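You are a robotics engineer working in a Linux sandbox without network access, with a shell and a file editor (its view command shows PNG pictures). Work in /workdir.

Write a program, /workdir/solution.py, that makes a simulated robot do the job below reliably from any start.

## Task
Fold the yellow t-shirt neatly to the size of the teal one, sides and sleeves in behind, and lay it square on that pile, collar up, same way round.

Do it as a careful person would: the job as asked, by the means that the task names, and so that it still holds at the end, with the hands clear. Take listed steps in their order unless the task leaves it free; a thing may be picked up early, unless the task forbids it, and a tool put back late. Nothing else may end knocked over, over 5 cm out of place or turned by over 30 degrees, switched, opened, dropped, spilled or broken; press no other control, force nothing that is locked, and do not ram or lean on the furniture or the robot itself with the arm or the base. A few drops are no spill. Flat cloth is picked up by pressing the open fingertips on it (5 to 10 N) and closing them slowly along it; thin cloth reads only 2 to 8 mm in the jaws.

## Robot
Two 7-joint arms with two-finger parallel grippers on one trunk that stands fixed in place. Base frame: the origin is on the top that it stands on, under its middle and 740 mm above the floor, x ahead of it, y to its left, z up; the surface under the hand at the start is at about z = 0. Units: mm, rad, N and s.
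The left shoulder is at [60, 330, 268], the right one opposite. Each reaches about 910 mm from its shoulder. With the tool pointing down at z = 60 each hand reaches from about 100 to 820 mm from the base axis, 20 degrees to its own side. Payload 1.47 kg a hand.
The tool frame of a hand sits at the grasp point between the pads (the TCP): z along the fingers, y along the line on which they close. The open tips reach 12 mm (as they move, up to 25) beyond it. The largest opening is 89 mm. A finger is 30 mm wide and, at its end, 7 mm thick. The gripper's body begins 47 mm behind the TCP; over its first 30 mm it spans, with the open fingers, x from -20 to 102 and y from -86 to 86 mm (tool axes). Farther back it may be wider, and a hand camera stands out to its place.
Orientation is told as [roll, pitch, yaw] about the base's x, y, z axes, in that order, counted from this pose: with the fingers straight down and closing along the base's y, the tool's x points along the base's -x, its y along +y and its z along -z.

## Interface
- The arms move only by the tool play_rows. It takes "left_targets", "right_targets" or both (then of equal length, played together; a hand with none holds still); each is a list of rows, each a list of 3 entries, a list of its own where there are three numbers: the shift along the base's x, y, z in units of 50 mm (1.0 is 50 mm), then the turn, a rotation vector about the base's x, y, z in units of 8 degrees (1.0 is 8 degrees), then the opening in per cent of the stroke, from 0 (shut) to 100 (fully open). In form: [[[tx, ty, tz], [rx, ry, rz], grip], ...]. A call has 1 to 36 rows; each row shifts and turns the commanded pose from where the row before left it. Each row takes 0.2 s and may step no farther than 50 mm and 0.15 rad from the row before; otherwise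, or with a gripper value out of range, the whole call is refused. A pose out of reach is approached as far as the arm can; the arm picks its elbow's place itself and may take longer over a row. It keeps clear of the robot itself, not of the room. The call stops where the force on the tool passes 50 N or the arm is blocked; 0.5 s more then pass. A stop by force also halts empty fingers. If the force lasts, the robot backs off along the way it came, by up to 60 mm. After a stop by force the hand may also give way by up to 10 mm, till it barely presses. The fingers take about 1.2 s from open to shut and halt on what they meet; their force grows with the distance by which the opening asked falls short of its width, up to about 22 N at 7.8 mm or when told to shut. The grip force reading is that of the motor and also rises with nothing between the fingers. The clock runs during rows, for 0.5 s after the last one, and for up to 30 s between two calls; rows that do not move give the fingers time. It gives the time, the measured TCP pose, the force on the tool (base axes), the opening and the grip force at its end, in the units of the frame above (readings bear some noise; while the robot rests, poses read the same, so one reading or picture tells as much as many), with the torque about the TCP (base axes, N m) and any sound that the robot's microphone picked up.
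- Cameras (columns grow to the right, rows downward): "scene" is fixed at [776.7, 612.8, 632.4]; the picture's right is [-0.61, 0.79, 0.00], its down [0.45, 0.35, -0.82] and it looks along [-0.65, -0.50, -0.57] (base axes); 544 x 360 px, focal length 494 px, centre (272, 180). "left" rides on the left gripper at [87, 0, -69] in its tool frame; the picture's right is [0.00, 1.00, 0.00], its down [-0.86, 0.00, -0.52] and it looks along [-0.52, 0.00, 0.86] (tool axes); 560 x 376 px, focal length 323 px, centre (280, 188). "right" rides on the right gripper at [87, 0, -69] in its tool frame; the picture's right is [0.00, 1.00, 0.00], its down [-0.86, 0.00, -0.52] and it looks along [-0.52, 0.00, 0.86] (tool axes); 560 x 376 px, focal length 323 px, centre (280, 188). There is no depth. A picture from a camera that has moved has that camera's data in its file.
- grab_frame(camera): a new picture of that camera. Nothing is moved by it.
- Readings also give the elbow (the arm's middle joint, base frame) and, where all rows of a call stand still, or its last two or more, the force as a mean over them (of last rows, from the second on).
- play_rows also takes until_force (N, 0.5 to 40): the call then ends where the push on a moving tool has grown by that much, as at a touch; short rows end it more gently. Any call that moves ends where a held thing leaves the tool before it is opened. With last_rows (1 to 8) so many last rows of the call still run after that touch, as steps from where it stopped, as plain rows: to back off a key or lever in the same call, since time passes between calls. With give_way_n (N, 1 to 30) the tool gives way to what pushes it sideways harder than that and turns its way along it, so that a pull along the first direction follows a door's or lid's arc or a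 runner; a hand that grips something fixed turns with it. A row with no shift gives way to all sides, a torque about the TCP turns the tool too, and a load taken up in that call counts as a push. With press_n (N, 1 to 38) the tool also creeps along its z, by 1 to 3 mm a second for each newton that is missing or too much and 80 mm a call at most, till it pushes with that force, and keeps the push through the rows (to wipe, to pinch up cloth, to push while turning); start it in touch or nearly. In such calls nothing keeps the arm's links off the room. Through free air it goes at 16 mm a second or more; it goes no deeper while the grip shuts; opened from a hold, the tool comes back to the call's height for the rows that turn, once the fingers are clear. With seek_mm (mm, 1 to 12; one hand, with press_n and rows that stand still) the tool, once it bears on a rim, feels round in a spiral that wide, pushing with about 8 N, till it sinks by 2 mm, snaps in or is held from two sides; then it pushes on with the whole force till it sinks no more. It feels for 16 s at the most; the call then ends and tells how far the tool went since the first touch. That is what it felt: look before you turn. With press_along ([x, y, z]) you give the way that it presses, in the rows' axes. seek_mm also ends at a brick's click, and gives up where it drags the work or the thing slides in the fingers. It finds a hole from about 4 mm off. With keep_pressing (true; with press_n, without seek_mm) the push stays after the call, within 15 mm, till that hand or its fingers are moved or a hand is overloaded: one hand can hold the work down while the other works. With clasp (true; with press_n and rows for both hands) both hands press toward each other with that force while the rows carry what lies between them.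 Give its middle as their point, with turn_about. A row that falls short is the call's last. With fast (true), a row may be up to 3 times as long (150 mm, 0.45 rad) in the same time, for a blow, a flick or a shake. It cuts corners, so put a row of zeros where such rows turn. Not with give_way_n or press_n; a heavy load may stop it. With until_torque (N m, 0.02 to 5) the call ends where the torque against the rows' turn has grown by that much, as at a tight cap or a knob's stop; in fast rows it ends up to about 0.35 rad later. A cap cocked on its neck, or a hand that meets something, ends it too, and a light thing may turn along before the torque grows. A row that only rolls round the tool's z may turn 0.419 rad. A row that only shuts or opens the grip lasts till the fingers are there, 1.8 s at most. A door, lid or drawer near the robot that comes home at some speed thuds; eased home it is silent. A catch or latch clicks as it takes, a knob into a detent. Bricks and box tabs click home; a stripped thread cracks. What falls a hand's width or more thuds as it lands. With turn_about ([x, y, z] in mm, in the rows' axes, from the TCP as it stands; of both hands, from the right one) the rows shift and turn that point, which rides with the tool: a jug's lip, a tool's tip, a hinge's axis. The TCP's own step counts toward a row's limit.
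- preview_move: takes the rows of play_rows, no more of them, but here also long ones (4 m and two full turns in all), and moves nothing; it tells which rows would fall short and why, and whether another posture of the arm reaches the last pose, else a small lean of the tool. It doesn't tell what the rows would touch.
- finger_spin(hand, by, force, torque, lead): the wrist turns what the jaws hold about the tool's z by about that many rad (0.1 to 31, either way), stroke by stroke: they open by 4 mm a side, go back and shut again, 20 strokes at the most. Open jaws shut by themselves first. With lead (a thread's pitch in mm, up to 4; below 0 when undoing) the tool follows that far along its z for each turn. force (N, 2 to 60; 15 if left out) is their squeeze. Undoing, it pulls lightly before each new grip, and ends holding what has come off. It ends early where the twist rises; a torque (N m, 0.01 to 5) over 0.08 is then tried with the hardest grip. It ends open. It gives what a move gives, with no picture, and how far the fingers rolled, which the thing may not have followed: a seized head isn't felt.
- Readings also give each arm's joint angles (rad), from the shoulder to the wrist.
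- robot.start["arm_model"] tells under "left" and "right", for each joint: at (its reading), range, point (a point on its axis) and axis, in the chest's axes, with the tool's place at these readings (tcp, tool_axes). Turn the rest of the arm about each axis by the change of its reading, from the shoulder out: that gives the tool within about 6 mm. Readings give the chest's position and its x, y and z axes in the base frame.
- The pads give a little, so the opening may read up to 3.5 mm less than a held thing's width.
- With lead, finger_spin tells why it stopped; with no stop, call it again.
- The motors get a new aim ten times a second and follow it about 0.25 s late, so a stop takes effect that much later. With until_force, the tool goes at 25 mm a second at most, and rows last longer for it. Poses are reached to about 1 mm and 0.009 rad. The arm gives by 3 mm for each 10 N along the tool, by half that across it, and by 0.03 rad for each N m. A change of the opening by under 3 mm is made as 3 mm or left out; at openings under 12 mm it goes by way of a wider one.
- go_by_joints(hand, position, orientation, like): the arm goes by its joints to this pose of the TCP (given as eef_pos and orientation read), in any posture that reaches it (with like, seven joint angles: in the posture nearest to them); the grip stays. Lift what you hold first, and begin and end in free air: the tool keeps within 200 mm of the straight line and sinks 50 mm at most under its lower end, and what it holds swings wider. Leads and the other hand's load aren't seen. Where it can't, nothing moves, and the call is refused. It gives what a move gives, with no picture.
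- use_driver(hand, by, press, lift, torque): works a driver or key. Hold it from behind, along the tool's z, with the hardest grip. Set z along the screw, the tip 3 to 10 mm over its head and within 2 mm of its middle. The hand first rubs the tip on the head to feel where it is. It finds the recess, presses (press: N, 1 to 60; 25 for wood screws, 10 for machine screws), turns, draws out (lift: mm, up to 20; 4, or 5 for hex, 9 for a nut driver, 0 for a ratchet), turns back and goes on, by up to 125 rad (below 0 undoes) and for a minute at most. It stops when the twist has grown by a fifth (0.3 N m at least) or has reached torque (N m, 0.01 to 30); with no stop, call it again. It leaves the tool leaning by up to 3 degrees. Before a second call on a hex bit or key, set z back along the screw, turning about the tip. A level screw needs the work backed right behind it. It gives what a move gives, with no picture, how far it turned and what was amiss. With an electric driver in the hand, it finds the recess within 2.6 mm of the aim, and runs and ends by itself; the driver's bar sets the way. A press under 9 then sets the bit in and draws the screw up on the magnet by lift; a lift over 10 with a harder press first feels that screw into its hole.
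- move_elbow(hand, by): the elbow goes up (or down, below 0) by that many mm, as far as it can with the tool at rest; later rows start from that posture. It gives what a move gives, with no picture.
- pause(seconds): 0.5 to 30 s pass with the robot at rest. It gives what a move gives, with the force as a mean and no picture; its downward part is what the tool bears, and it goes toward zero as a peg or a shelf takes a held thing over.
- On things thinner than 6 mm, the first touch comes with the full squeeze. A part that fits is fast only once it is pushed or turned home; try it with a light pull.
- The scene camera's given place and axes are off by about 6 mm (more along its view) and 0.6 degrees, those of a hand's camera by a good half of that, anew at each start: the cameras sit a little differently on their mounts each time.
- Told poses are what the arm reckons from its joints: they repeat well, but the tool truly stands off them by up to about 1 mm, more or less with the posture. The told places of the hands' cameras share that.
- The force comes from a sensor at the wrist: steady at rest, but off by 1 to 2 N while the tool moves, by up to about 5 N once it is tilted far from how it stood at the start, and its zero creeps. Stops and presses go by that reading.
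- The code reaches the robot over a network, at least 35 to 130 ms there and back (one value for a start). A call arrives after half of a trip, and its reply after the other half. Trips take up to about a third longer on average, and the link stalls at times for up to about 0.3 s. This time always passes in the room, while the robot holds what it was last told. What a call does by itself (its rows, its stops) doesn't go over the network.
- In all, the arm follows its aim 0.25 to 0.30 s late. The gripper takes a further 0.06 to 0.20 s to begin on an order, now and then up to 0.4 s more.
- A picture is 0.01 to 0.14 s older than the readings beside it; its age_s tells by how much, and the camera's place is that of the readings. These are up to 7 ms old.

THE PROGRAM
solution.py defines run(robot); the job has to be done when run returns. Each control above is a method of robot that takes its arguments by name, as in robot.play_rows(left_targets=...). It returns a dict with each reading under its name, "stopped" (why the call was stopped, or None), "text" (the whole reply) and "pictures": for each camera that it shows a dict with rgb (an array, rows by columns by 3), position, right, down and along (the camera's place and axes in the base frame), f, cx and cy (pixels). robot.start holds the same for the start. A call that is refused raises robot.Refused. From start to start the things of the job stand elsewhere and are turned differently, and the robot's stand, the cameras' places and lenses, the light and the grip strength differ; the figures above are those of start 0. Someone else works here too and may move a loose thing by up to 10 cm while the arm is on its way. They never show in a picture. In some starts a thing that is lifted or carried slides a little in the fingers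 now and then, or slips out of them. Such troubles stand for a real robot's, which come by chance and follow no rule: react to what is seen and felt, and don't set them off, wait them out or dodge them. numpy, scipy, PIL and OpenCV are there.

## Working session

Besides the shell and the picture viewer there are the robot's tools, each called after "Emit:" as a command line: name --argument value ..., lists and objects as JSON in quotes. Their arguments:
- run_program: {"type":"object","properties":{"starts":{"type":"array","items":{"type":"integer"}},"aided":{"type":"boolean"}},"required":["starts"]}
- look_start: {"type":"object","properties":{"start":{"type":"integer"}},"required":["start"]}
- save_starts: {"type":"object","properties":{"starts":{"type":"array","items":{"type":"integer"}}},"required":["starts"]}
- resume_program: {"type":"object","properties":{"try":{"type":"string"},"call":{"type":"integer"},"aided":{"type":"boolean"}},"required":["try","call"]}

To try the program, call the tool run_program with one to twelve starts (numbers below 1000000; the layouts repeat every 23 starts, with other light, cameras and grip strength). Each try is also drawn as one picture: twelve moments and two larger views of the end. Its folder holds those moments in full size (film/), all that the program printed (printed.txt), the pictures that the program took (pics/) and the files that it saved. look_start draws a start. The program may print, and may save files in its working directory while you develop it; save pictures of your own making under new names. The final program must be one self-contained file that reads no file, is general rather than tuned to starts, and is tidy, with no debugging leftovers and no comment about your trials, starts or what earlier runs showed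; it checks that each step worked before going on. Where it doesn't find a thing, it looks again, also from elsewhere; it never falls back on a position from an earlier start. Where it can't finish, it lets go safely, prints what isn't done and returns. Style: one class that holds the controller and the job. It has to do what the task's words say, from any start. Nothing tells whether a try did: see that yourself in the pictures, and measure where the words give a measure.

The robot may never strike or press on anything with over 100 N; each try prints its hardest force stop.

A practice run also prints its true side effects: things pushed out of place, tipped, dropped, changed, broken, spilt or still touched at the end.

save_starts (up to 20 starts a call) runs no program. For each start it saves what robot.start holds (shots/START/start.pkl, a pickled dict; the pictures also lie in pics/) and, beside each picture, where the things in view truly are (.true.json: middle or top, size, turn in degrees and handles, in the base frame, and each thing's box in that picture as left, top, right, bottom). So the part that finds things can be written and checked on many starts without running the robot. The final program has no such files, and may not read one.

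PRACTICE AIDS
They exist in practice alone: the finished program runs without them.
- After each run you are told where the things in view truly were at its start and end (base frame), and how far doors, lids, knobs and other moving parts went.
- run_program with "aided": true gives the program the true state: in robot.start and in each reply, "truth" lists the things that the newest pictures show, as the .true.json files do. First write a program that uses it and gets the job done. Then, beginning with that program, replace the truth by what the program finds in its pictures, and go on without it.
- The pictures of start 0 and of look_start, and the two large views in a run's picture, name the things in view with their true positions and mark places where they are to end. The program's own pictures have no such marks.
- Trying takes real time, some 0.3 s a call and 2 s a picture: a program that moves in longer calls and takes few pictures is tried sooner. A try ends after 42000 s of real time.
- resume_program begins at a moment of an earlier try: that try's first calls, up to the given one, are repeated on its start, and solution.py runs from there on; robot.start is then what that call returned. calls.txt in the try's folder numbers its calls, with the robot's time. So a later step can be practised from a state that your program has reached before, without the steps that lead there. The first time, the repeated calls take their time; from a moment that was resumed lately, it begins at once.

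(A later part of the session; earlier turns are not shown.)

View /tmp/s.png

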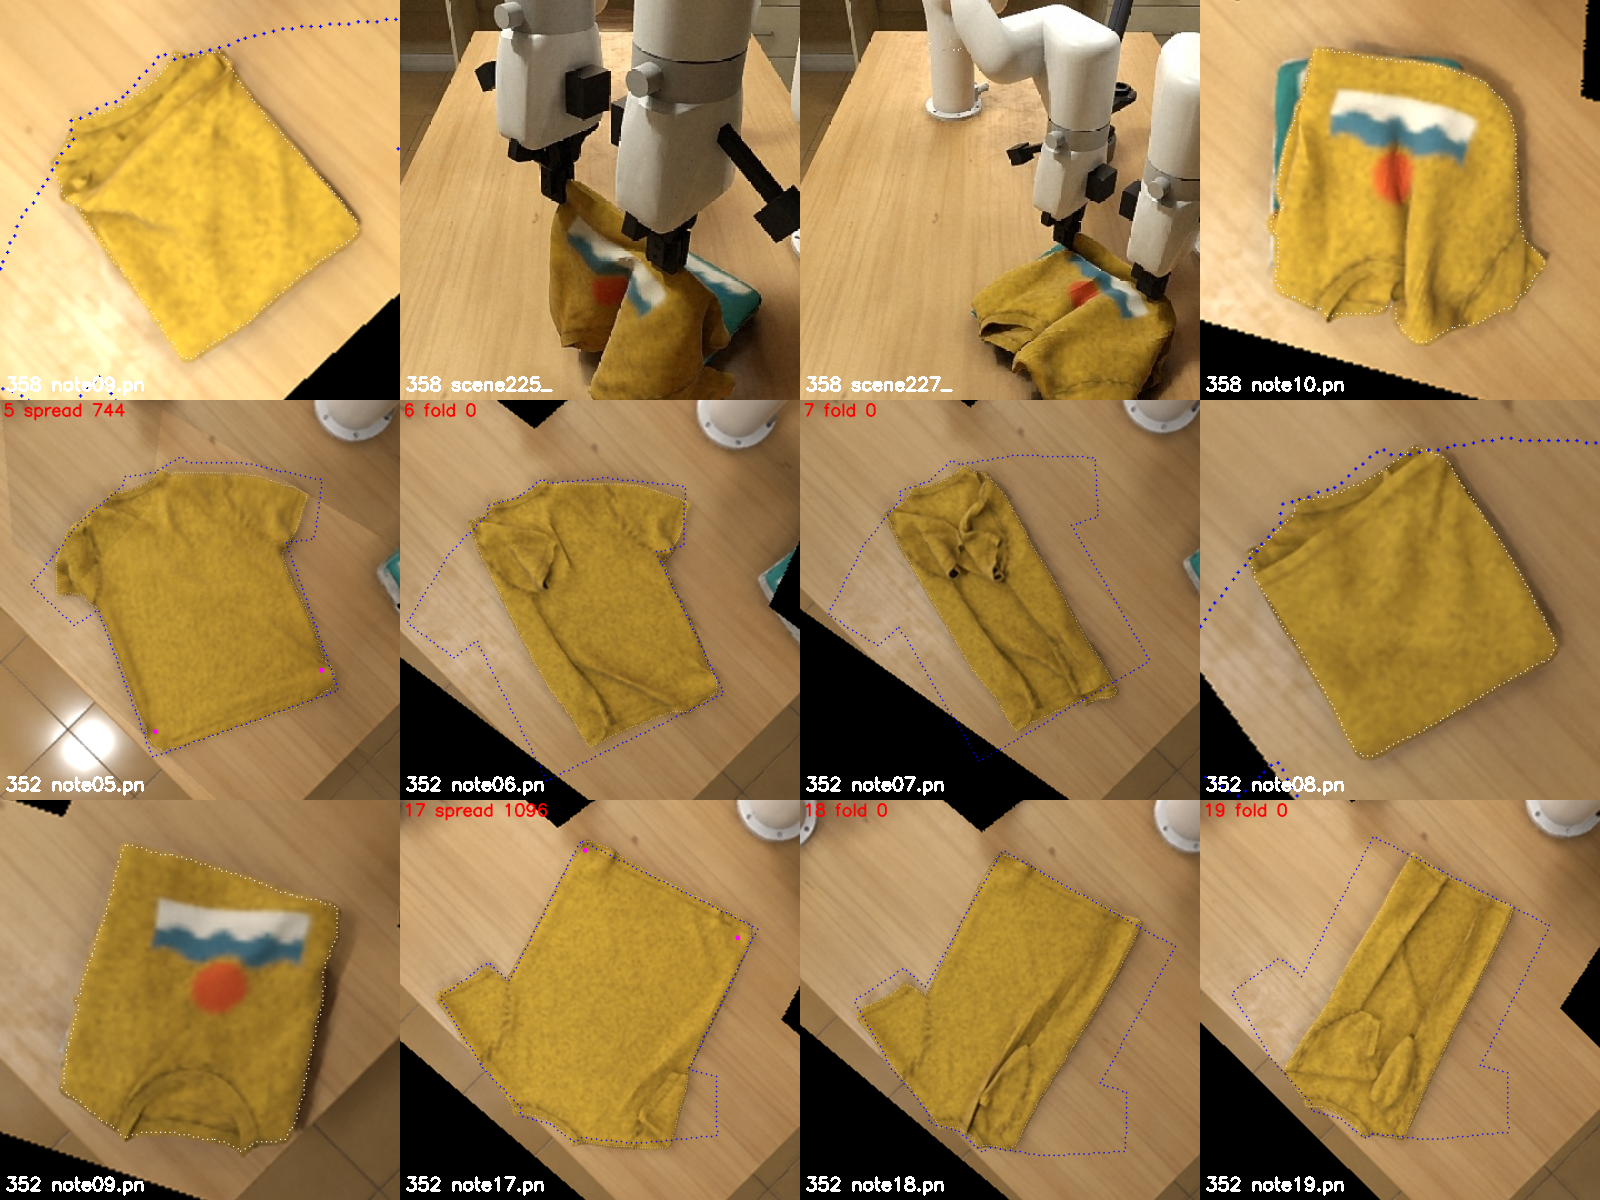

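```bash
cd /workdir && python3 - <<'E'
import glob,re
for d in sorted(glob.glob('runs/01[578]_start*')):
    L=open(d+'/log.txt').read().split('\n')
    for i,l in enumerate(L):
        if 'stackplan {' in l:
            blk=L[i:i+22]
            pin=[b for b in blk if re.search(r'pinch n=',b)]
            took=[b for b in blk if 'took' in b]
            note=[b for b in blk if re.search(r'NOTE \d+ pile',b)]
            w=re.findall(r'\[(\d+), *-?\d+, (\d+)\] F\S+ \S+ \S+ w(\S+)',pin[0]) if pin else None
            w=re.findall(r'(\d+)\] F\[.*?\] w(\S+)',pin[0]) if pin else None
            prev=[x for x in L[:i] if 'NOTE' in x and 'fold' in x][-1]
            print(d[5:],w,re.search(r'box=(\[.*?\])',prev)[1] if 'box' in prev else '',took[0][7:70] if took else '', re.sub(r'.*low=','low=',note[0])[:135] if note else '')
E
```

```text
015_start299 [('32', '8.4/19'), ('31', '9.1/21')] [204.41, 228.42] {'left': ((3+4j), 361, 55), 'right': ((1+5j), 435, 45)} low=[-8.2, -5.57] high=[6.44, 5.05] printed=(8.79+51.19j) size=(199.75+237.86j) turn=-0.0 fill=0.88 at (397+291j) 0
015_start300 [('32', '8.1/24'), ('31', '8.4/26')] [205.6, 199.47] {'left': ((5-2j), 390, 45), 'right': ((2-2j), 397, 46)} 
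015_start301 [('32', '8.0/28'), ('32', '8.0/26')] [191.36, 221.66] {'left': ((-0+2j), 519, 45), 'right': ((-2-2j), 453, 45)} low=[-11.21, -4.86] high=[3.84, -2.33] printed=(-12.08+46.64j) size=(201.16+226.13j) turn=1.83 fill=0.92 at (446+208j) -13
015_start303 [('33', '8.5/25'), ('32', '10.5/28')] [197.6, 216.46] {'left': ((2-2j), 397, 45), 'right': ((2-5j), 424, 46)} low=[-0.84, 0.23] high=[10.84, 5.1] printed=(-2.87+56.49j) size=(198.34+231.49j) turn=0.88 fill=0.93 at (459-222j) 0
015_start306 [('33', '8.0/24'), ('32', '8.4/27')] [191.24, 229.99] {'left': ((5-2j), 355, 45), 'right': ((3+0j), 558, 50)} low=[-5.87, -6.98] high=[9.65, 10.62] printed=(-2.72+49.27j) size=(194.39+246.88j) turn=2.5 fill=0.91 at (362+340j) -173
015_start308 [('32', '9.6/19'), ('33', '10.8/20')] [193.97, 211.65] {'left': ((-0-5j), 408, 45), 'right': ((-0-2j), 429, 45)} low=[-6.01, 6.83] high=[10.01, 3.17] printed=(4.32+62.92j) size=(200.65+218.55j) turn=2.28 fill=0.89 at (439+242j) 0
015_start310 [('33', '7.7/27'), ('33', '9.9/27')] [193.61, 226.38] {'left': ((5-0j), 546, 55), 'right': ((4-3j), 586, 59)} low=[-0.24, -10.92] high=[7.14, -27.75] printed=(4.37+46.95j) size=(192+208.67j) turn=-0.0 fill=0.74 at (375+255j) 0
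015_start312 [('33', '8.3/24'), ('32', '9.1/24')] [197.44, 226.76] {'left': ((-2+5j), 408, 46), 'right': ((-2+2j), 396, 45)} low=[-11.58, -4.84] high=[7.43, 8.32] printed=(4.1+58.34j) size=(205.6+242j) turn=0.89 fill=0.9 at (465+226j) -1
015_start313 [('31', '6.8/9'), ('32', '6.8/16')] [214.47, 238.86] {'left': ((4+4j), 612, 55), 'right': ((3+4j), 579, 58)} low=[-5.0, 9.07] high=[24.15, 3.78] printed=(18.91+64.11j) size=(220.32+225.96j) turn=-4.52 fill=0.85 at (400+220j) -10
015_start316 [('33', '7.9/21'), ('34', '7.9/22')] [193.77, 224.77] {'left': ((5-1j), 412, 45), 'right': ((5+1j), 547, 47)} low=[-11.7, -10.0] high=[2.19, 3.7] printed=(-13.14+45.12j) size=(197.77+239.38j) turn=1.38 fill=0.93 at (341+281j) -179
015_start321 [('32', '8.1/25'), ('32', '9.2/28')] [194.43, 158.99] {'left': ((3-4j), 385, 47), 'right': ((3-3j), 437, 45)} low=[-3.03, -1.67] high=[11.03, 4.1] printed=(-5.21+54.74j) size=(193.96+223.93j) turn=5.02 fill=0.93 at (372-240j) 0
017_start325 [('32', '8.6/25'), ('33', '8.6/26')] [191.96, 219.75] {'left': ((-3-4j), 561, 49), 'right': ((-4-3j), 422, 45)} low=[4.0, -2.91] high=[20.13, 1.04] printed=(4.64+57.73j) size=(199.74+230.82j) turn=1.79 fill=0.88 flaw=20.13 at (449+154j) -12
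017_start327 [('32', '8.4/23'), ('34', '10.3/22')] [193.01, 220.81] {'left': ((-2+4j), 349, 50), 'right': ((-2+2j), 428, 45)} low=[-2.13, -3.86] high=[8.13, 3.59] printed=(-1.43+53.72j) size=(195.7+233.52j) turn=2.25 fill=0.94 flaw=10.27 at (397+288j) 0
017_start328 [('34', '9.2/21'), ('32', '10.8/20')] [204.35, 140.36] {'left': ((5+1j), 400, 45), 'right': ((2+4j), 421, 46)} low=[-12.27, -6.45] high=[7.61, -0.89] printed=(3.05+56.61j) size=(207.99+234.68j) turn=1.11 fill=0.91 flaw=19.88 at (391+271j) 0
017_start332 [('32', '8.0/26'), ('33', '8.0/26')] [188.39, 234.09] {'left': ((1+4j), 443, 47), 'right': ((1+5j), 525, 45)} low=[-7.0, -6.35] high=[3.0, 2.46] printed=(-5.77+41.22j) size=(194+233.8j) turn=0.0 fill=0.92 flaw=10.01 at (371+239j) 180
017_start337 [('34', '7.9/26'), ('31', '7.7/25')] [188.63, 225.71] {'left': ((-3-1j), 410, 45), 'right': ((-1-2j), 537, 49)} low=[3.33, -11.98] high=[9.66, 9.0] printed=(-3.38+54.11j) size=(193.01+247.59j) turn=0.43 fill=0.92 flaw=20.97 at (372+278j) 173
017_start338 [('32', '6.6/25'), ('32', '8.6/27')] [205.61, 234.77] {'left': (4j, 387, 45), 'right': ((-2+2j), 415, 53)} low=[-10.76, -9.13] high=[13.82, 9.81] printed=(-0.84+57.21j) size=(213.4+241.41j) turn=4.52 fill=0.88 flaw=24.58 at (424+267j) -2
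017_start340 [('32', '7.4/26'), ('32', '10.5/28')] [191.28, 223.98] {'left': ((-4+3j), 449, 48), 'right': ((-4+3j), 446, 45)} low=[-4.5, -4.4] high=[3.15, -1.85] printed=(-2.61+38.53j) size=(188.11+225.05j) turn=2.49 fill=0.94 flaw=7.65 at (476-225j) 11
017_start342 [('33', '8.7/28'), ('32', '7.6/26')] [189.7, 219.96] {'left': ((5+2j), 430, 53), 'right': ((-0+5j), 456, 45)} low=[-2.77, -16.59] high=[14.77, 0.41] printed=(8.44+55.96j) size=(194.55+239.78j) turn=4.66 fill=0.91 flaw=17.55 at (462-226j) -0
017_start343 [('33', '9.6/25'), ('32', '8.0/22')] [198.75, 232.04] {'left': ((-2+0j), 382, 46), 'right': ((-2+0j), 410, 45)} low=[-4.18, -2.73] high=[10.18, 15.12] printed=(9.12+63.1j) size=(204+247.33j) turn=-0.0 fill=0.91 flaw=17.85 at (418+267j) 0
018_start346 [('32', '7.6/23'), ('32', '7.6/22')] [204.61, 202.46] {'left': ((2-2j), 389, 45), 'right': ((3+4j), 385, 46)} low=[-9.66, 7.45] high=[9.94, -6.35] printed=(14.76+60.01j) size=(206+213.33j) turn=-0.39 fill=0.91 flaw=19.6 at (445-223j) 0
018_start347 [('33', '8.4/24'), ('33', '7.5/25')] [199.64, 221.38] {'left': ((-5+0j), 482, 45), 'right': ((-4+3j), 474, 47)} low=[-1.93, -0.77] high=[9.82, 3.02] printed=(15.89+55.98j) size=(199.13+229.53j) turn=-1.09 fill=0.91 flaw=15.89 at (322+147j) -160
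018_start349 [('33', '8.4/23'), ('32', '8.4/23')] [206.73, 226.51] {'left': ((-3-4j), 401, 50), 'right': ((-4-3j), 411, 45)} low=[-6.53, -5.43] high=[17.09, 6.8] printed=(-2.87+54.3j) size=(208.92+238.83j) turn=0.95 fill=0.91 flaw=23.63 at (445-239j) 0
018_start349 [('32', '8.1/23'), ('32', '8.4/19')] [205.85, 232.86] {'left': ((2-1j), 464, 45), 'right': ((2+4j), 478, 47)} 
018_start352 [('33', '8.4/28'), ('32', '7.6/22')] [196.94, 222.85] {'left': ((-5-1j), 349, 48), 'right': ((-5-0j), 490, 45)} low=[-0.02, -11.58] high=[24.95, 1.91] printed=(17.27+57.22j) size=(206.58+242j) turn=4.74 fill=0.9 flaw=24.97 at (549+165j) 162
018_start352 [('31', '7.9/24'), ('31', '8.8/28')] [227.76, 227.37] {'left': (4j, 405, 45), 'right': ((-1+5j), 412, 56)} low=[-25.89, 1.37] high=[14.11, 10.67] printed=(-13.37+67.17j) size=(217.34+236.12j) turn=4.18 fill=0.9 flaw=40.0 at (441+306j) -11
018_start353 [('33', '8.9/22'), ('33', '8.2/22')] [182.89, 226.42] {'left': ((-5-2j), 413, 45), 'right': ((-5-2j), 524, 49)} low=[4.47, -8.49] high=[11.92, 13.18] printed=(10.29+58.8j) size=(194+249.7j) turn=-1.28 fill=0.91 flaw=21.67 at (338+266j) -179
018_start354 [('33', '8.4/28'), ('34', '8.7/28')] [191.62, 226.61] {'left': ((-2-4j), 388, 49), 'right': ((-4-2j), 383, 45)} low=[-8.61, -10.13] high=[2.34, 3.04] printed=(-2.54+52.84j) size=(199.14+241.5j) turn=-0.1 fill=0.93 flaw=13.17 at (478+230j) -11
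018_start356 [('32', '8.3/23'), ('32', '10.4/20')] [203.77, 212.81] {'left': ((-1+5j), 366, 48), 'right': ((-2+2j), 429, 45)} low=[-9.36, -1.14] high=[7.36, -2.26] printed=(2.68+53.82j) size=(200+223.4j) turn=-0.0 fill=0.91 flaw=16.72 at (400+291j) 0
018_start357 [('32', '10.1/27'), ('30', '7.0/24')] [226.09, 225.69] {'left': ((-0+5j), 430, 49), 'right': ((-2+4j), 532, 45)} low=[-15.6, -9.36] high=[17.67, 16.53] printed=(-18.83+41.94j) size=(215.79+255.2j) turn=2.27 fill=0.88 flaw=33.28 at (360+258j) -176
018_start358 [('32', '3.6/28'), ('31', '4.1/28')] [188.02, 225.11] {'left': ((-4+2j), 435, 45), 'right': ((-0+5j), 522, 46)} low=[4.68, -27.01] high=[50.5, -4.98] printed=(22.48+34.72j) size=(234.79+233.43j) turn=-11.33 fill=0.79 flaw=50.5 at (364+246j) -179
018_start358 [('32', '8.4/26'), ('33', '8.4/26')] [186.38, 223.52] {'left': (0j, 449, 45), 'right': ((-4+1j), 536, 47)} low=[2.39, -17.78] high=[6.32, 0.54] printed=(3.67+44.95j) size=(188.56+244.86j) turn=0.86 fill=0.92 flaw=18.31 at (365+245j) -178
018_start359 [('32', '9.6/27'), ('33', '8.4/27')] [206.5, 235.03] {'left': ((-5-0j), 407, 49), 'right': ((-4-3j), 465, 45)} low=[-6.52, -0.09] high=[7.87, 14.39] printed=(-2.77+59.48j) size=(206.66+244.9j) turn=-0.65 fill=0.92 flaw=14.48 at (400+288j) 0
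018_start362 [('32', '10.5/24'), ('32', '8.4/25')] [203.55, 233.31] {'left': ((-1+5j), 357, 47), 'right': ((-2-5j), 390, 45)} low=[-10.45, -11.02] high=[10.45, 5.51] printed=(2.73+53.55j) size=(210+245.33j) turn=-0.0 fill=0.93 flaw=20.9 at (440+249j) 0
```

```bash
cd /workdir && python3 - <<'E'
import cv2,numpy as np
F=[('358','note06.png'),('358','note07.png'),('358','note08.png'),('358','scene190_held.jpg'),
('357','note04.png'),('357','note05.png'),('357','note06.png'),('357','note07.png'),
('357','note09.png'),('356','note04.png'),('356','note05.png'),('356','note07.png')]
ims=[]
for s,f in F:
    im=cv2.imread(f'runs/018_start{s}/{f}')
    if f.startswith('scene'): im=im[:,100:460]
    im=cv2.resize(im,(400,400),interpolation=cv2.INTER_AREA); cv2.putText(im,s+' '+f[:9],(5,390),0,.6,(255,255,255),2); ims.append(im)
cv2.imwrite('/tmp/s.png',np.vstack([np.hstack(ims[i:i+4]) for i in range(0,len(ims),4)]))
E
```

```text
(no output)
```

View /tmp/s.png

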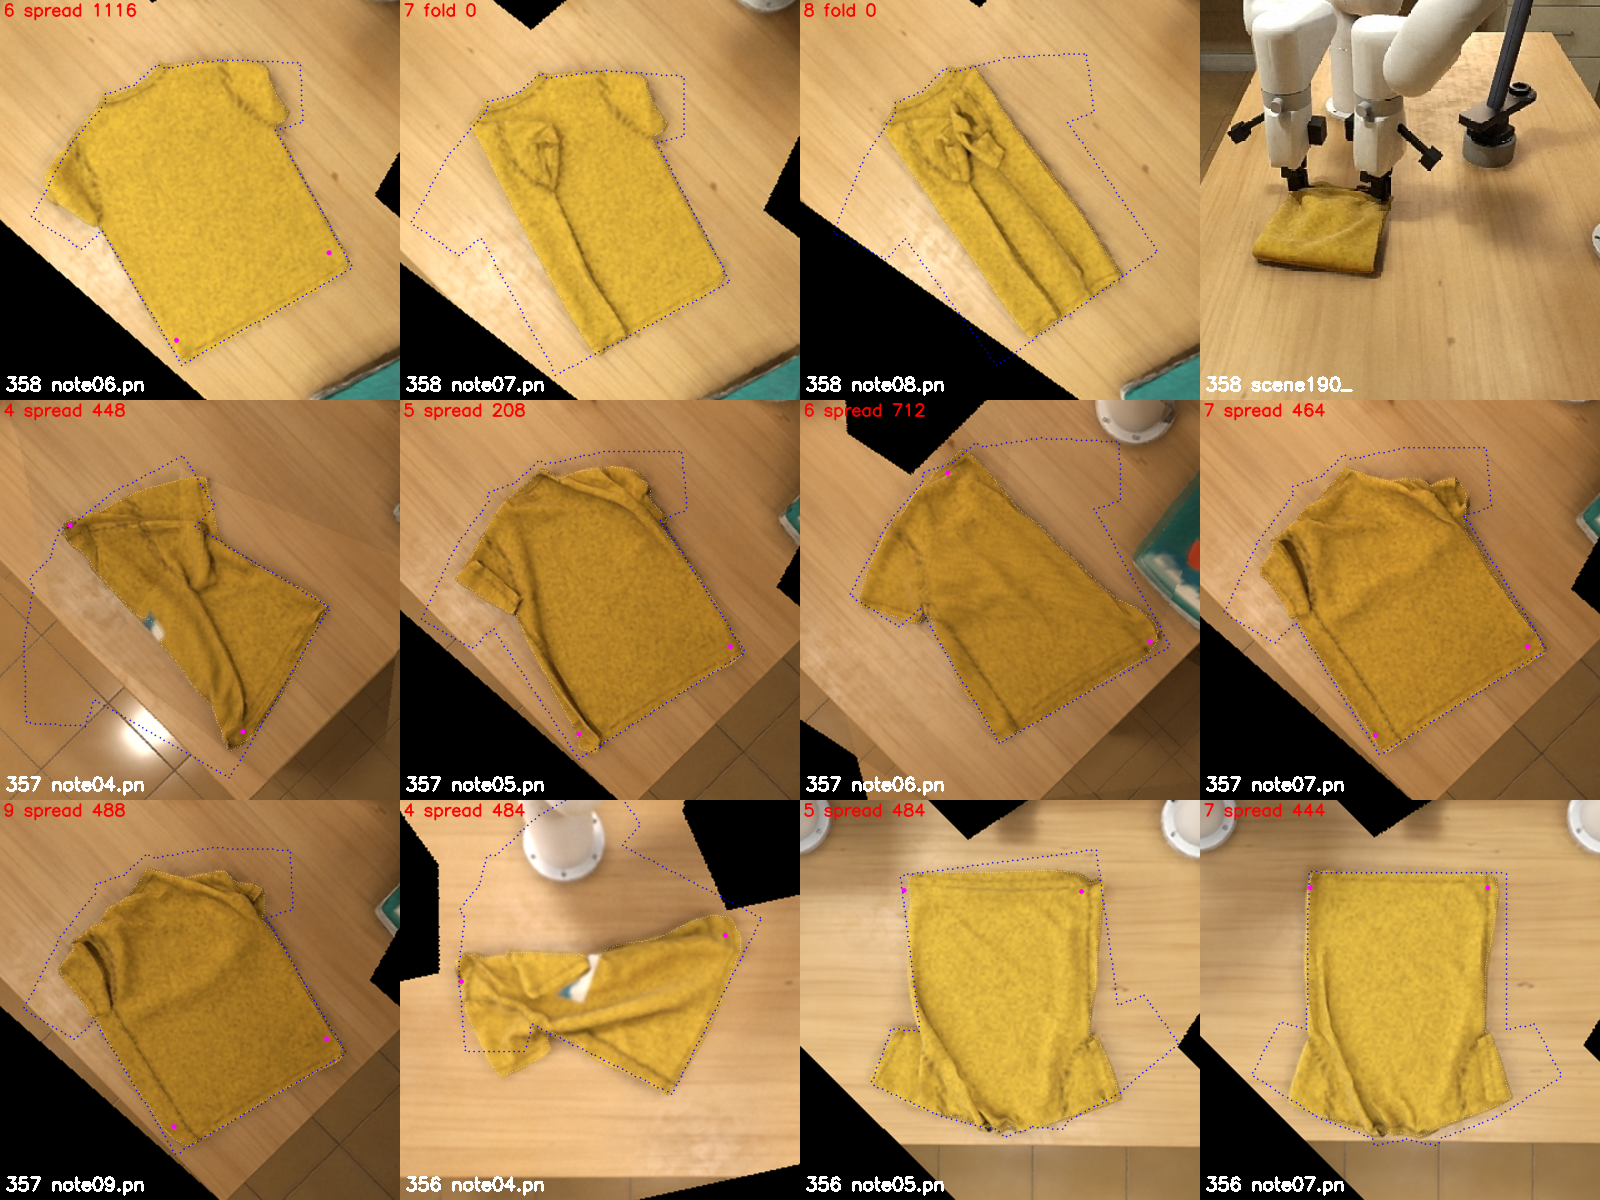

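```bash
cd /workdir && cat > /tmp/nn.py <<'E'
import cv2,numpy as np,sys
ims=[]
for a in sys.argv[1:]:
    run,s,ns=a.split(':')
    for n in ns.split(','):
        im=cv2.imread(f'/workdir/runs/{run}_start{s}/note{int(n):02d}.png')
        im=cv2.resize(im,(320,320),interpolation=cv2.INTER_AREA); cv2.putText(im,s+'/'+n,(5,312),0,.6,(255,255,255),2); ims.append(im)
ims+=[ims[0]*0]*(-len(ims)%5)
cv2.imwrite('/tmp/s.png',np.vstack([np.hstack(ims[i:i+5]) for i in range(0,len(ims),5)]))
E
python3 /tmp/nn.py 018:346:3,4,5 018:352:3,4 018:362:3,4,5,6 018:357:3 018:349:4,5,6,7,8 018:359:3,4,8,9,10
```

```text
(no output)
```

View /tmp/s.png

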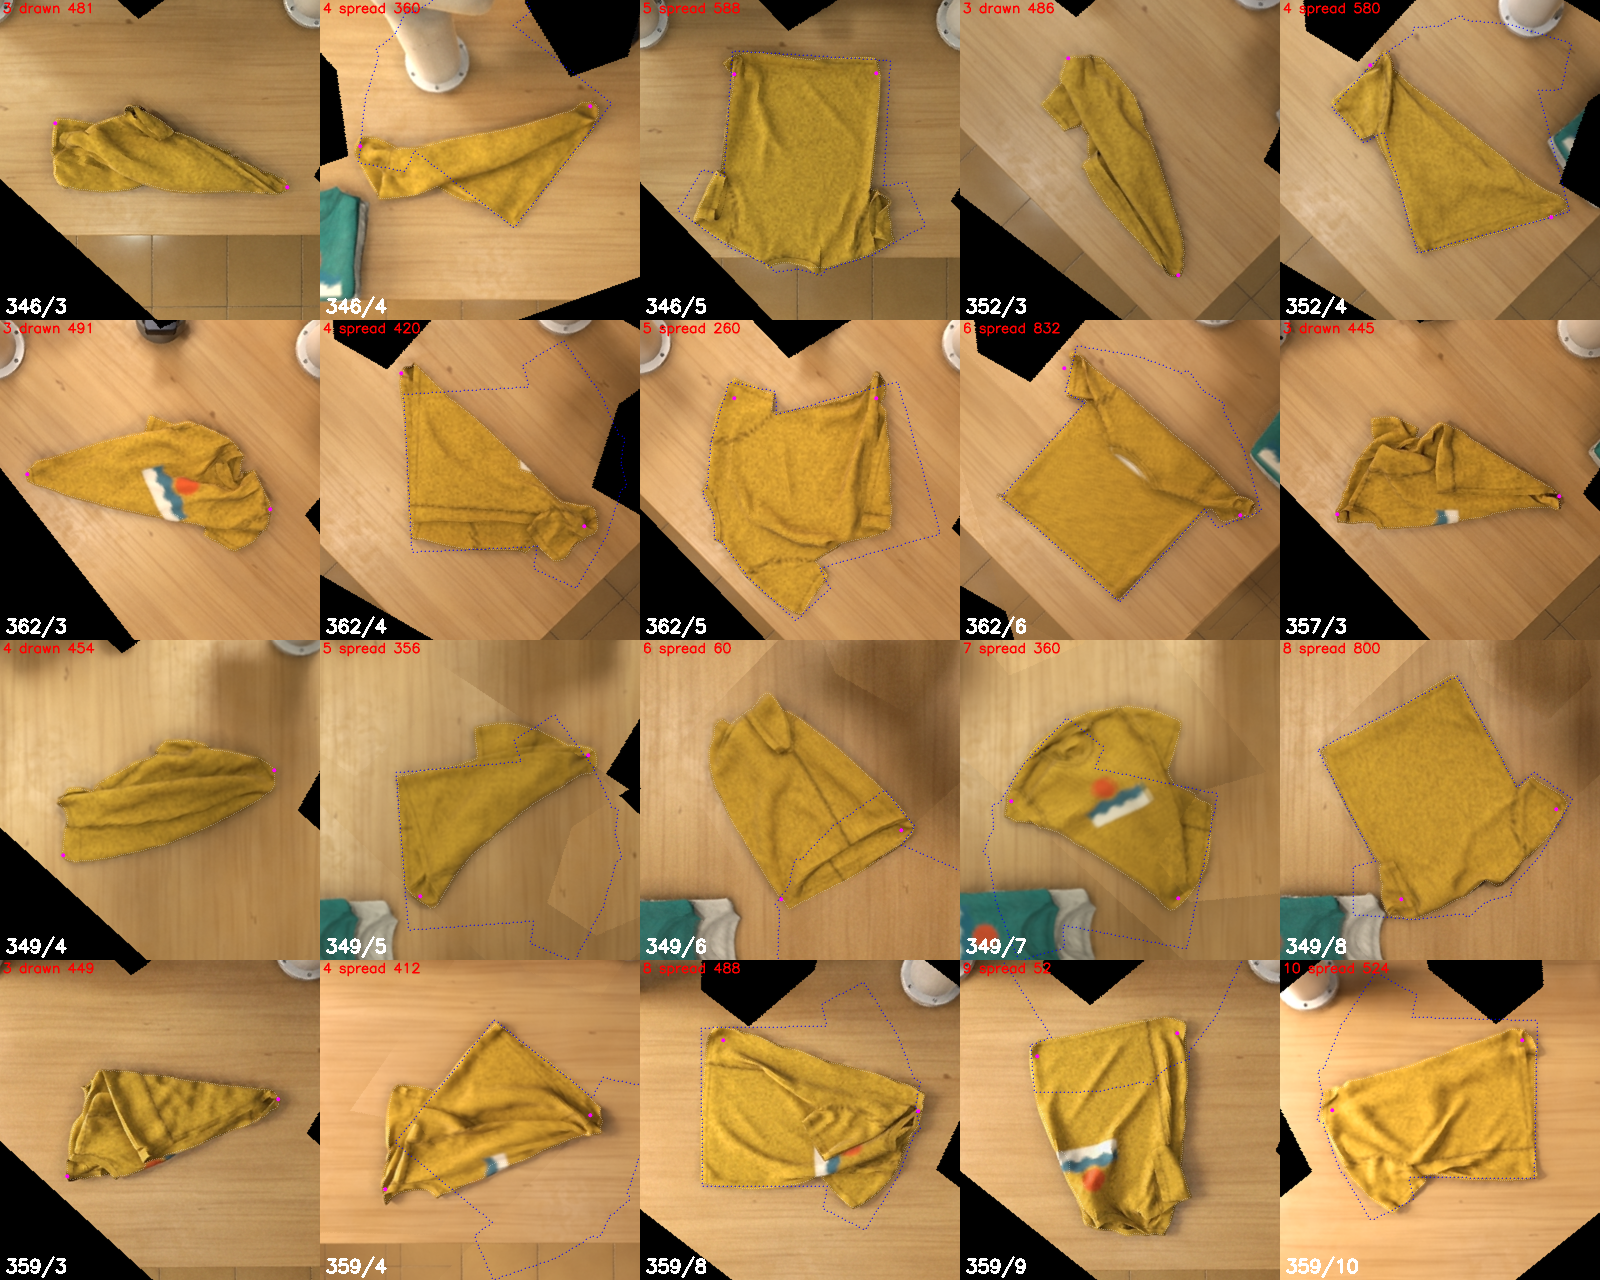

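```bash
cd /workdir && grep -E "edges" runs/018_start367/log.txt | head -1; grep -E "^  pile" runs/018_start367/log.txt | cut -c1-50 | uniq | head; for n in 5 10 16 21; do grep -B5 "NOTE $n hitch" runs/018_start367/log.txt | cut -c1-420; echo; done
```

```text
  edges [(0, 490.0), (90, 518.0)]
  pile (279+269j) yaw 90 size (184+225j) true None
  pile (339+322j) yaw 24 size (184+225j) true None
  pile (413-266j) yaw -11 size (184+225j) true Non
  pile (277-578j) yaw 90 size (184+225j) true None
  #139 [2471|222.3] lay_out/lay_out/take/take/pinch n=9 L[336, 146, 29] F[-1, 2, 8] w3.2/11 R[379, -257, 28] F[0, -2, 7] w3.2/11
  took {'left': ((-1+7j), 309, 34), 'right': ((4-2j), 322, 34)}
  #140 [2655|228.1] <genexpr>/lay_out/lay_out n=25 L[399, 307, 418] F[0, 0, 0] w3.2/11 R[587, -28, 414] F[0, 0, 0] w2.8/10
  #142 [2712|230.1] <genexpr>/lay_out/lay_out n=1 L[384, 334, 418] F[1, -2, 0] w3.2/10 R[604, -57, 416] F[-1, 1, 0] w2.8/10
  #144 [2850|235.2] <genexpr>/lay_out/lay_out n=17 L[175, 207, 90] F[0, 0, 0] w3.2/11 R[387, -177, 87] F[0, 0, 0] w2.8/10 TEXT time: 235.2 left_eef_pos: [174.6, 206.6, 89.6] left_orientation: [-0.005, 0.0, -1.496] left_contact_force: [-0.1, -0.5, 0.1] left_moment: [0.01, -0.07, 0.01] left_gripper_width: 3.2 left_grasp_force: 10.9 left_joint angles: [1.4, -1.377, -0.869, 3.161, -0.866, 1.367, 3.06] left_elbow: [52.0, 
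NOTE 5 hitch the left hand fell short 

  #247 [5586|416.9] lay_out/lay_out/take/take/pinch n=9 L[118, 103, 27] F[0, 0, 6] w4.0/28 R[420, -21, 27] F[0, -1, 8] w2.8/12
  took {'left': ((-6+1j), 201, 34), 'right': ((4-4j), 492, 34)}
  #248 [5775|423.0] <genexpr>/lay_out/lay_out n=27 L[454, 362, 507] F[0, -1, 0] w3.6/28 R[592, 89, 501] F[0, 0, 0] w2.4/11
  #250 [5822|424.9] <genexpr>/lay_out/lay_out n=1 L[438, 388, 506] F[0, -2, 0] w3.6/27 R[609, 64, 502] F[-1, 1, 0] w2.4/10
  #252 [5934|429.1] <genexpr>/lay_out/lay_out n=20 L[151, 215, 91] F[0, -1, 0] w3.6/28 R[321, -97, 85] F[0, 1, 0] w2.4/11 TEXT time: 429.1 left_eef_pos: [150.8, 215.2, 90.7] left_orientation: [0.007, 0.005, -0.281] left_contact_force: [0.0, -0.6, -0.1] left_moment: [0.06, -0.03, 0.04] left_gripper_width: 3.6 left_grasp_force: 28.3 left_joint angles: [1.747, -2.018, -1.127, 3.159, -1.114, 2.018, -1.656] left_elbow: [1
NOTE 10 hitch the left hand fell short 

  #381 [8594|653.6] lay_out/lay_out/take/take/pinch n=9 L[464, -30, 27] F[1, 0, 6] w2.8/8 R[116, -119, 28] F[-1, -2, 8] w4.0/17
  took {'left': ((6+2j), 557, 34), 'right': ((4+0j), 196, 34)}
  #382 [8790|659.8] <genexpr>/lay_out/lay_out n=28 L[582, -81, 501] F[-1, -1, 0] w2.8/7 R[433, -370, 508] F[0, 0, 0] w3.6/28
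  #384 [8845|661.7] <genexpr>/lay_out/lay_out n=1 L[601, -55, 501] F[-1, -2, 0] w2.8/7 R[418, -397, 508] F[0, 1, 0] w3.6/28
  #386 [8976|667.8] <genexpr>/lay_out/lay_out n=21 L[358, 79, 125] F[0, 0, 0] w2.8/8 R[197, -265, 155] F[0, 0, 0] w3.6/28 TEXT time: 667.8 left_eef_pos: [358.1, 79.4, 125.3] left_orientation: [-0.03, 0.009, 1.049] left_contact_force: [-0.2, -0.4, 0.1] left_moment: [0.03, -0.02, 0.01] left_gripper_width: 2.8 left_grasp_force: 7.6 left_joint angles: [0.895, -0.131, -0.199, 2.513, -0.035, 0.726, -1.367] left_elbow: [75.
NOTE 16 hitch the left hand fell short 

  #501 [11441|833.9] lay_out/lay_out/take/take/pinch n=9 L[196, 480, 27] F[1, -1, 8] w2.8/8 R[417, 274, 28] F[0, 0, 7] w3.6/8
  took {'left': (-0j, 217, 34), 'right': ((6-3j), 716, 34)}
  #502 [11567|839.8] <genexpr>/lay_out/lay_out n=23 L[474, 291, 506] F[0, -1, 0] w2.8/8 R[556, 34, 501] F[0, 0, 0] w3.2/8
  #504 [11616|842.5] <genexpr>/lay_out/lay_out n=1 L[465, 321, 505] F[0, -1, -1] w2.8/8 R[569, 7, 500] F[0, 0, 0] w3.2/7
  #506 [11797|849.3] <genexpr>/lay_out/lay_out n=20 L[135, 197, 85] F[0, -1, 0] w2.8/8 R[229, -108, 78] F[0, 0, 0] w3.2/7 TEXT time: 849.3 left_eef_pos: [135.0, 197.1, 84.9] left_orientation: [0.002, 0.0, 1.744] left_contact_force: [0.2, -0.6, 0.0] left_moment: [0.07, 0.01, 0.01] left_gripper_width: 2.8 left_grasp_force: 7.9 left_joint angles: [1.895, -2.016, -1.189, 3.159, -1.18, 2.009, 0.515] left_elbow: [193.0, 57
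NOTE 21 hitch the left hand fell short 
```

```bash
cd /workdir && awk '/NOTE 14 /,/NOTE 25 /' runs/018_start357/log.txt | grep -E "NOTE|take|preview|draw_out" | cut -c1-250; python3 /tmp/nn.py 018:367:4,6,7,8,9,11,12,13,14,15,19,20,22,23,24,25 018:357:14,16,24,25
```

```text
NOTE 14 spread score=-672.0 hems=[0.0, 0.0] sleeves=[0.0, 0.0] front=0.0 misfit=inf ends=[] at (358+428j) -22
  #375 [8057|613.9] draw_out/take/take n=10 L[246, 354, 141] F[0, 0, 0] w49.5/0 R[259, -567, 324] F[0, 0, 0] w88.9/0
  #377 [8080|616.7] draw_out/take/take n=4 L[246, 346, 86] F[0, 0, 0] w49.5/0
  #378 [8117|618.1] draw_out/take/take/pinch/press n=4 L[247, 346, 77] F[0, -1, 1] w49.5/0
  #379 [8160|619.5] draw_out/take/take/pinch/press n=4 L[247, 346, 72] F[0, -1, 5] w49.9/0
  #380 [8242|621.9] <genexpr>/draw_out/take/take/pinch n=9 L[259, 328, 74] F[-2, 1, 8] w0.0/0
NOTE 15 hitch the fingers caught no cloth 
NOTE 16 spread score=-696.0 hems=[0.0, 0.0] sleeves=[0.0, 0.0] front=0.0 misfit=inf ends=[] at (360+428j) -22
  #424 [8526|672.5] draw_out/take/take n=10 L[245, 338, 141] F[0, -1, 0] w49.5/0 R[259, -568, 324] F[0, 0, 0] w88.9/0
  #426 [8544|674.0] draw_out/take/take n=4 L[248, 333, 86] F[0, 0, -1] w49.5/0
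  #427 [8560|674.9] draw_out/take/take/pinch/press n=4 L[248, 333, 84] F[0, -1, 0] w49.5/0 TEXT time: 674.9 left_eef_pos: [248.5, 332.6, 83.8] left_orientation: [0.007, -0.007, -2.332] left_contact_force: [0.0, -0.8, -0.4] left_moment: [0.11, -0.01, 
  #428 [8576|675.6] draw_out/take/take/pinch/press n=4 L[249, 333, 83] F[0, -1, 0] w49.5/0 TEXT time: 675.6 left_eef_pos: [248.8, 332.8, 82.8] left_orientation: [0.007, -0.007, -2.332] left_contact_force: [-0.1, -0.6, -0.5] left_moment: [0.07, -0.03,
  #429 [8592|676.4] draw_out/take/take/pinch/press n=4 L[249, 333, 83] F[0, -1, 0] w49.5/0 TEXT time: 676.4 left_eef_pos: [248.8, 332.9, 82.8] left_orientation: [0.007, -0.007, -2.332] left_contact_force: [-0.2, -0.7, -0.5] left_moment: [0.09, -0.03,
  #430 [8609|677.1] draw_out/take/take/pinch/press n=4 L[249, 333, 83] F[0, -1, -1] w49.5/0 STOP stopped in row 1 (left hand): the arm was blocked (arm near the robot's body); the commanded pose is now the m TEXT time: 677.1 left_eef_pos: [248.8, 332
NOTE 17 hitch stopped in row 1 (left hand): the arm was blocked (arm near the robot's body); the commanded pose is now the measured one 
NOTE 18 spread score=-688.0 hems=[0.0, 0.0] sleeves=[0.0, 0.0] front=0.0 misfit=inf ends=[] at (359+428j) -22
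  #473 [8866|721.5] draw_out/take/take n=10 L[245, 341, 142] F[0, -1, -1] w49.9/0 R[259, -568, 324] F[0, 0, 0] w88.5/0
  #475 [8886|724.2] draw_out/take/take n=4 L[247, 333, 86] F[0, 0, 0] w49.9/0
  #476 [8916|725.6] draw_out/take/take/pinch/press n=4 L[248, 333, 76] F[0, -1, 0] w49.9/0
  #477 [8958|727.0] draw_out/take/take/pinch/press n=4 L[248, 333, 72] F[0, 0, 5] w50.3/1
  #478 [9048|729.4] <genexpr>/draw_out/take/take/pinch n=9 L[263, 319, 74] F[-2, 1, 6] w0.4/0
NOTE 19 hitch the fingers caught no cloth 
NOTE 20 spread score=-692.0 hems=[0.0, 0.0] sleeves=[0.0, 0.0] front=0.0 misfit=inf ends=[] at (360+428j) -22
  #522 [9435|777.3] draw_out/take/take n=10 L[247, 341, 141] F[0, 0, -1] w49.9/0 R[259, -568, 324] F[1, 0, 0] w88.5/0
  #524 [9473|778.8] draw_out/take/take n=4 L[248, 336, 85] F[0, -1, -1] w49.9/0
  #525 [9499|779.6] draw_out/take/take/pinch/press n=4 L[248, 336, 85] F[0, 0, 0] w49.9/0 TEXT time: 779.6 left_eef_pos: [247.8, 335.6, 85.4] left_orientation: [0.003, -0.005, -2.389] left_contact_force: [0.2, -0.5, -0.5] left_moment: [0.06, 0.01, 0.
  #526 [9519|780.4] draw_out/take/take/pinch/press n=4 L[248, 336, 84] F[0, 0, 0] w49.9/0 TEXT time: 780.4 left_eef_pos: [247.8, 335.9, 84.4] left_orientation: [0.003, -0.005, -2.389] left_contact_force: [0.1, -0.5, -0.5] left_moment: [0.07, 0.0, 0.0
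  #527 [9536|781.2] draw_out/take/take/pinch/press n=4 L[248, 336, 84] F[0, 0, -1] w49.9/0 TEXT time: 781.2 left_eef_pos: [247.8, 335.8, 84.4] left_orientation: [0.003, -0.005, -2.389] left_contact_force: [0.2, -0.4, -0.7] left_moment: [0.05, 0.02, 0
  #528 [9554|782.0] draw_out/take/take/pinch/press n=4 L[248, 336, 84] F[0, 0, -1] w49.9/0 TEXT time: 782.0 left_eef_pos: [247.8, 335.8, 84.4] left_orientation: [0.003, -0.005, -2.389] left_contact_force: [0.1, -0.5, -0.6] left_moment: [0.06, 0.01, 0
  #529 [9574|782.8] draw_out/take/take/pinch/press n=4 L[248, 336, 84] F[0, 0, 0] w49.9/0 TEXT time: 782.8 left_eef_pos: [247.8, 335.8, 84.4] left_orientation: [0.003, -0.005, -2.389] left_contact_force: [0.2, -0.5, -0.5] left_moment: [0.05, 0.02, 0.
  #530 [9613|783.6] draw_out/take/take/pinch/press n=4 L[248, 336, 84] F[0, 0, -1] w49.9/0 TEXT time: 783.6 left_eef_pos: [247.8, 335.8, 84.4] left_orientation: [0.003, -0.005, -2.389] left_contact_force: [0.1, -0.5, -0.6] left_moment: [0.05, 0.01, 0
NOTE 21 hitch the fingers found nothing to press on 
NOTE 22 spread score=-680.0 hems=[0.0, 0.0] sleeves=[0.0, 0.0] front=0.0 misfit=inf ends=[] at (357+428j) -22
  #573 [9954|827.6] draw_out/take/take n=10 L[244, 337, 140] F[0, 0, -1] w49.5/0 R[259, -568, 324] F[1, 0, 0] w88.9/0
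  #575 [9976|829.1] draw_out/take/take n=4 L[248, 331, 86] F[0, -1, -1] w49.5/0
  #576 [10002|830.0] draw_out/take/take/pinch/press n=4 L[248, 332, 85] F[0, 0, -1] w49.5/0 TEXT time: 830.0 left_eef_pos: [247.6, 331.5, 85.1] left_orientation: [0.0, -0.004, -2.281] left_contact_force: [-0.1, -0.4, -0.8] left_moment: [0.06, -0.02, 
  #577 [10023|830.8] draw_out/take/take/pinch/press n=4 L[248, 331, 85] F[0, 0, -1] w49.5/0 TEXT time: 830.8 left_eef_pos: [247.7, 331.4, 85.3] left_orientation: [0.0, -0.004, -2.281] left_contact_force: [0.0, -0.3, -0.8] left_moment: [0.05, -0.02, 0
  #578 [10041|831.5] draw_out/take/take/pinch/press n=4 L[248, 331, 85] F[0, 0, -1] w49.5/0 TEXT time: 831.5 left_eef_pos: [247.6, 331.4, 85.2] left_orientation: [0.0, -0.004, -2.281] left_contact_force: [0.0, -0.3, -0.8] left_moment: [0.05, -0.01, 0
  #579 [10058|832.4] draw_out/take/take/pinch/press n=4 L[248, 331, 85] F[0, 0, -1] w49.5/0 TEXT time: 832.4 left_eef_pos: [247.7, 331.4, 85.2] left_orientation: [0.0, -0.004, -2.281] left_contact_force: [-0.1, -0.3, -0.7] left_moment: [0.05, -0.04, 
  #580 [10074|833.2] draw_out/take/take/pinch/press n=4 L[248, 331, 85] F[0, 0, -1] w49.5/0 TEXT time: 833.2 left_eef_pos: [247.7, 331.4, 85.3] left_orientation: [0.0, -0.004, -2.281] left_contact_force: [-0.1, -0.4, -0.8] left_moment: [0.05, -0.02, 
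  #581 [10089|834.0] draw_out/take/take/pinch/press n=4 L[248, 331, 85] F[0, 0, -1] w49.5/0 TEXT time: 834.0 left_eef_pos: [247.7, 331.4, 85.3] left_orientation: [0.0, -0.004, -2.281] left_contact_force: [-0.2, -0.3, -0.9] left_moment: [0.05, -0.03, 
NOTE 23 hitch the fingers found nothing to press on 
NOTE 24 spread score=-700.0 hems=[0.0, 0.0] sleeves=[0.0, 0.0] front=0.0 misfit=inf ends=[] at (360+428j) -22
  #625 [10362|880.3] draw_out/take/take n=16 L[245, 166, 140] F[0, 0, 0] w49.5/0 R[259, -567, 324] F[0, 0, 0] w88.9/0
  #627 [10386|881.8] draw_out/take/take n=4 L[248, 170, 87] F[0, -1, 0] w49.5/0
  #628 [10432|883.2] draw_out/take/take/pinch/press n=4 L[249, 170, 75] F[0, 0, 1] w49.5/0
  #629 [10469|884.6] draw_out/take/take/pinch/press n=4 L[248, 169, 72] F[0, 0, 6] w49.9/1
  #630 [10543|887.0] <genexpr>/draw_out/take/take/pinch n=9 L[264, 183, 75] F[-3, -3, 7] w5.9/14
  #631 [10668|892.8] open_out/<genexpr>/draw_out n=26 L[134, -82, 609] F[0, 0, -1] w4.7/28
  #633 [10793|897.7] open_out/<genexpr>/draw_out n=21 L[645, 91, 36] F[-1, 0, 4] w4.7/28
  #635 [10844|899.7] draw_out/release/release n=2 L[645, 91, 36] F[0, 0, 0] w29.6/0
  #636 [10871|901.1] draw_out/release/release n=4 L[663, 99, 108] F[0, -1, -1] w29.6/0
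NOTE 25 drawn score=309.9 ends=[(679.08+94.38j), (370.67+64j)]
```

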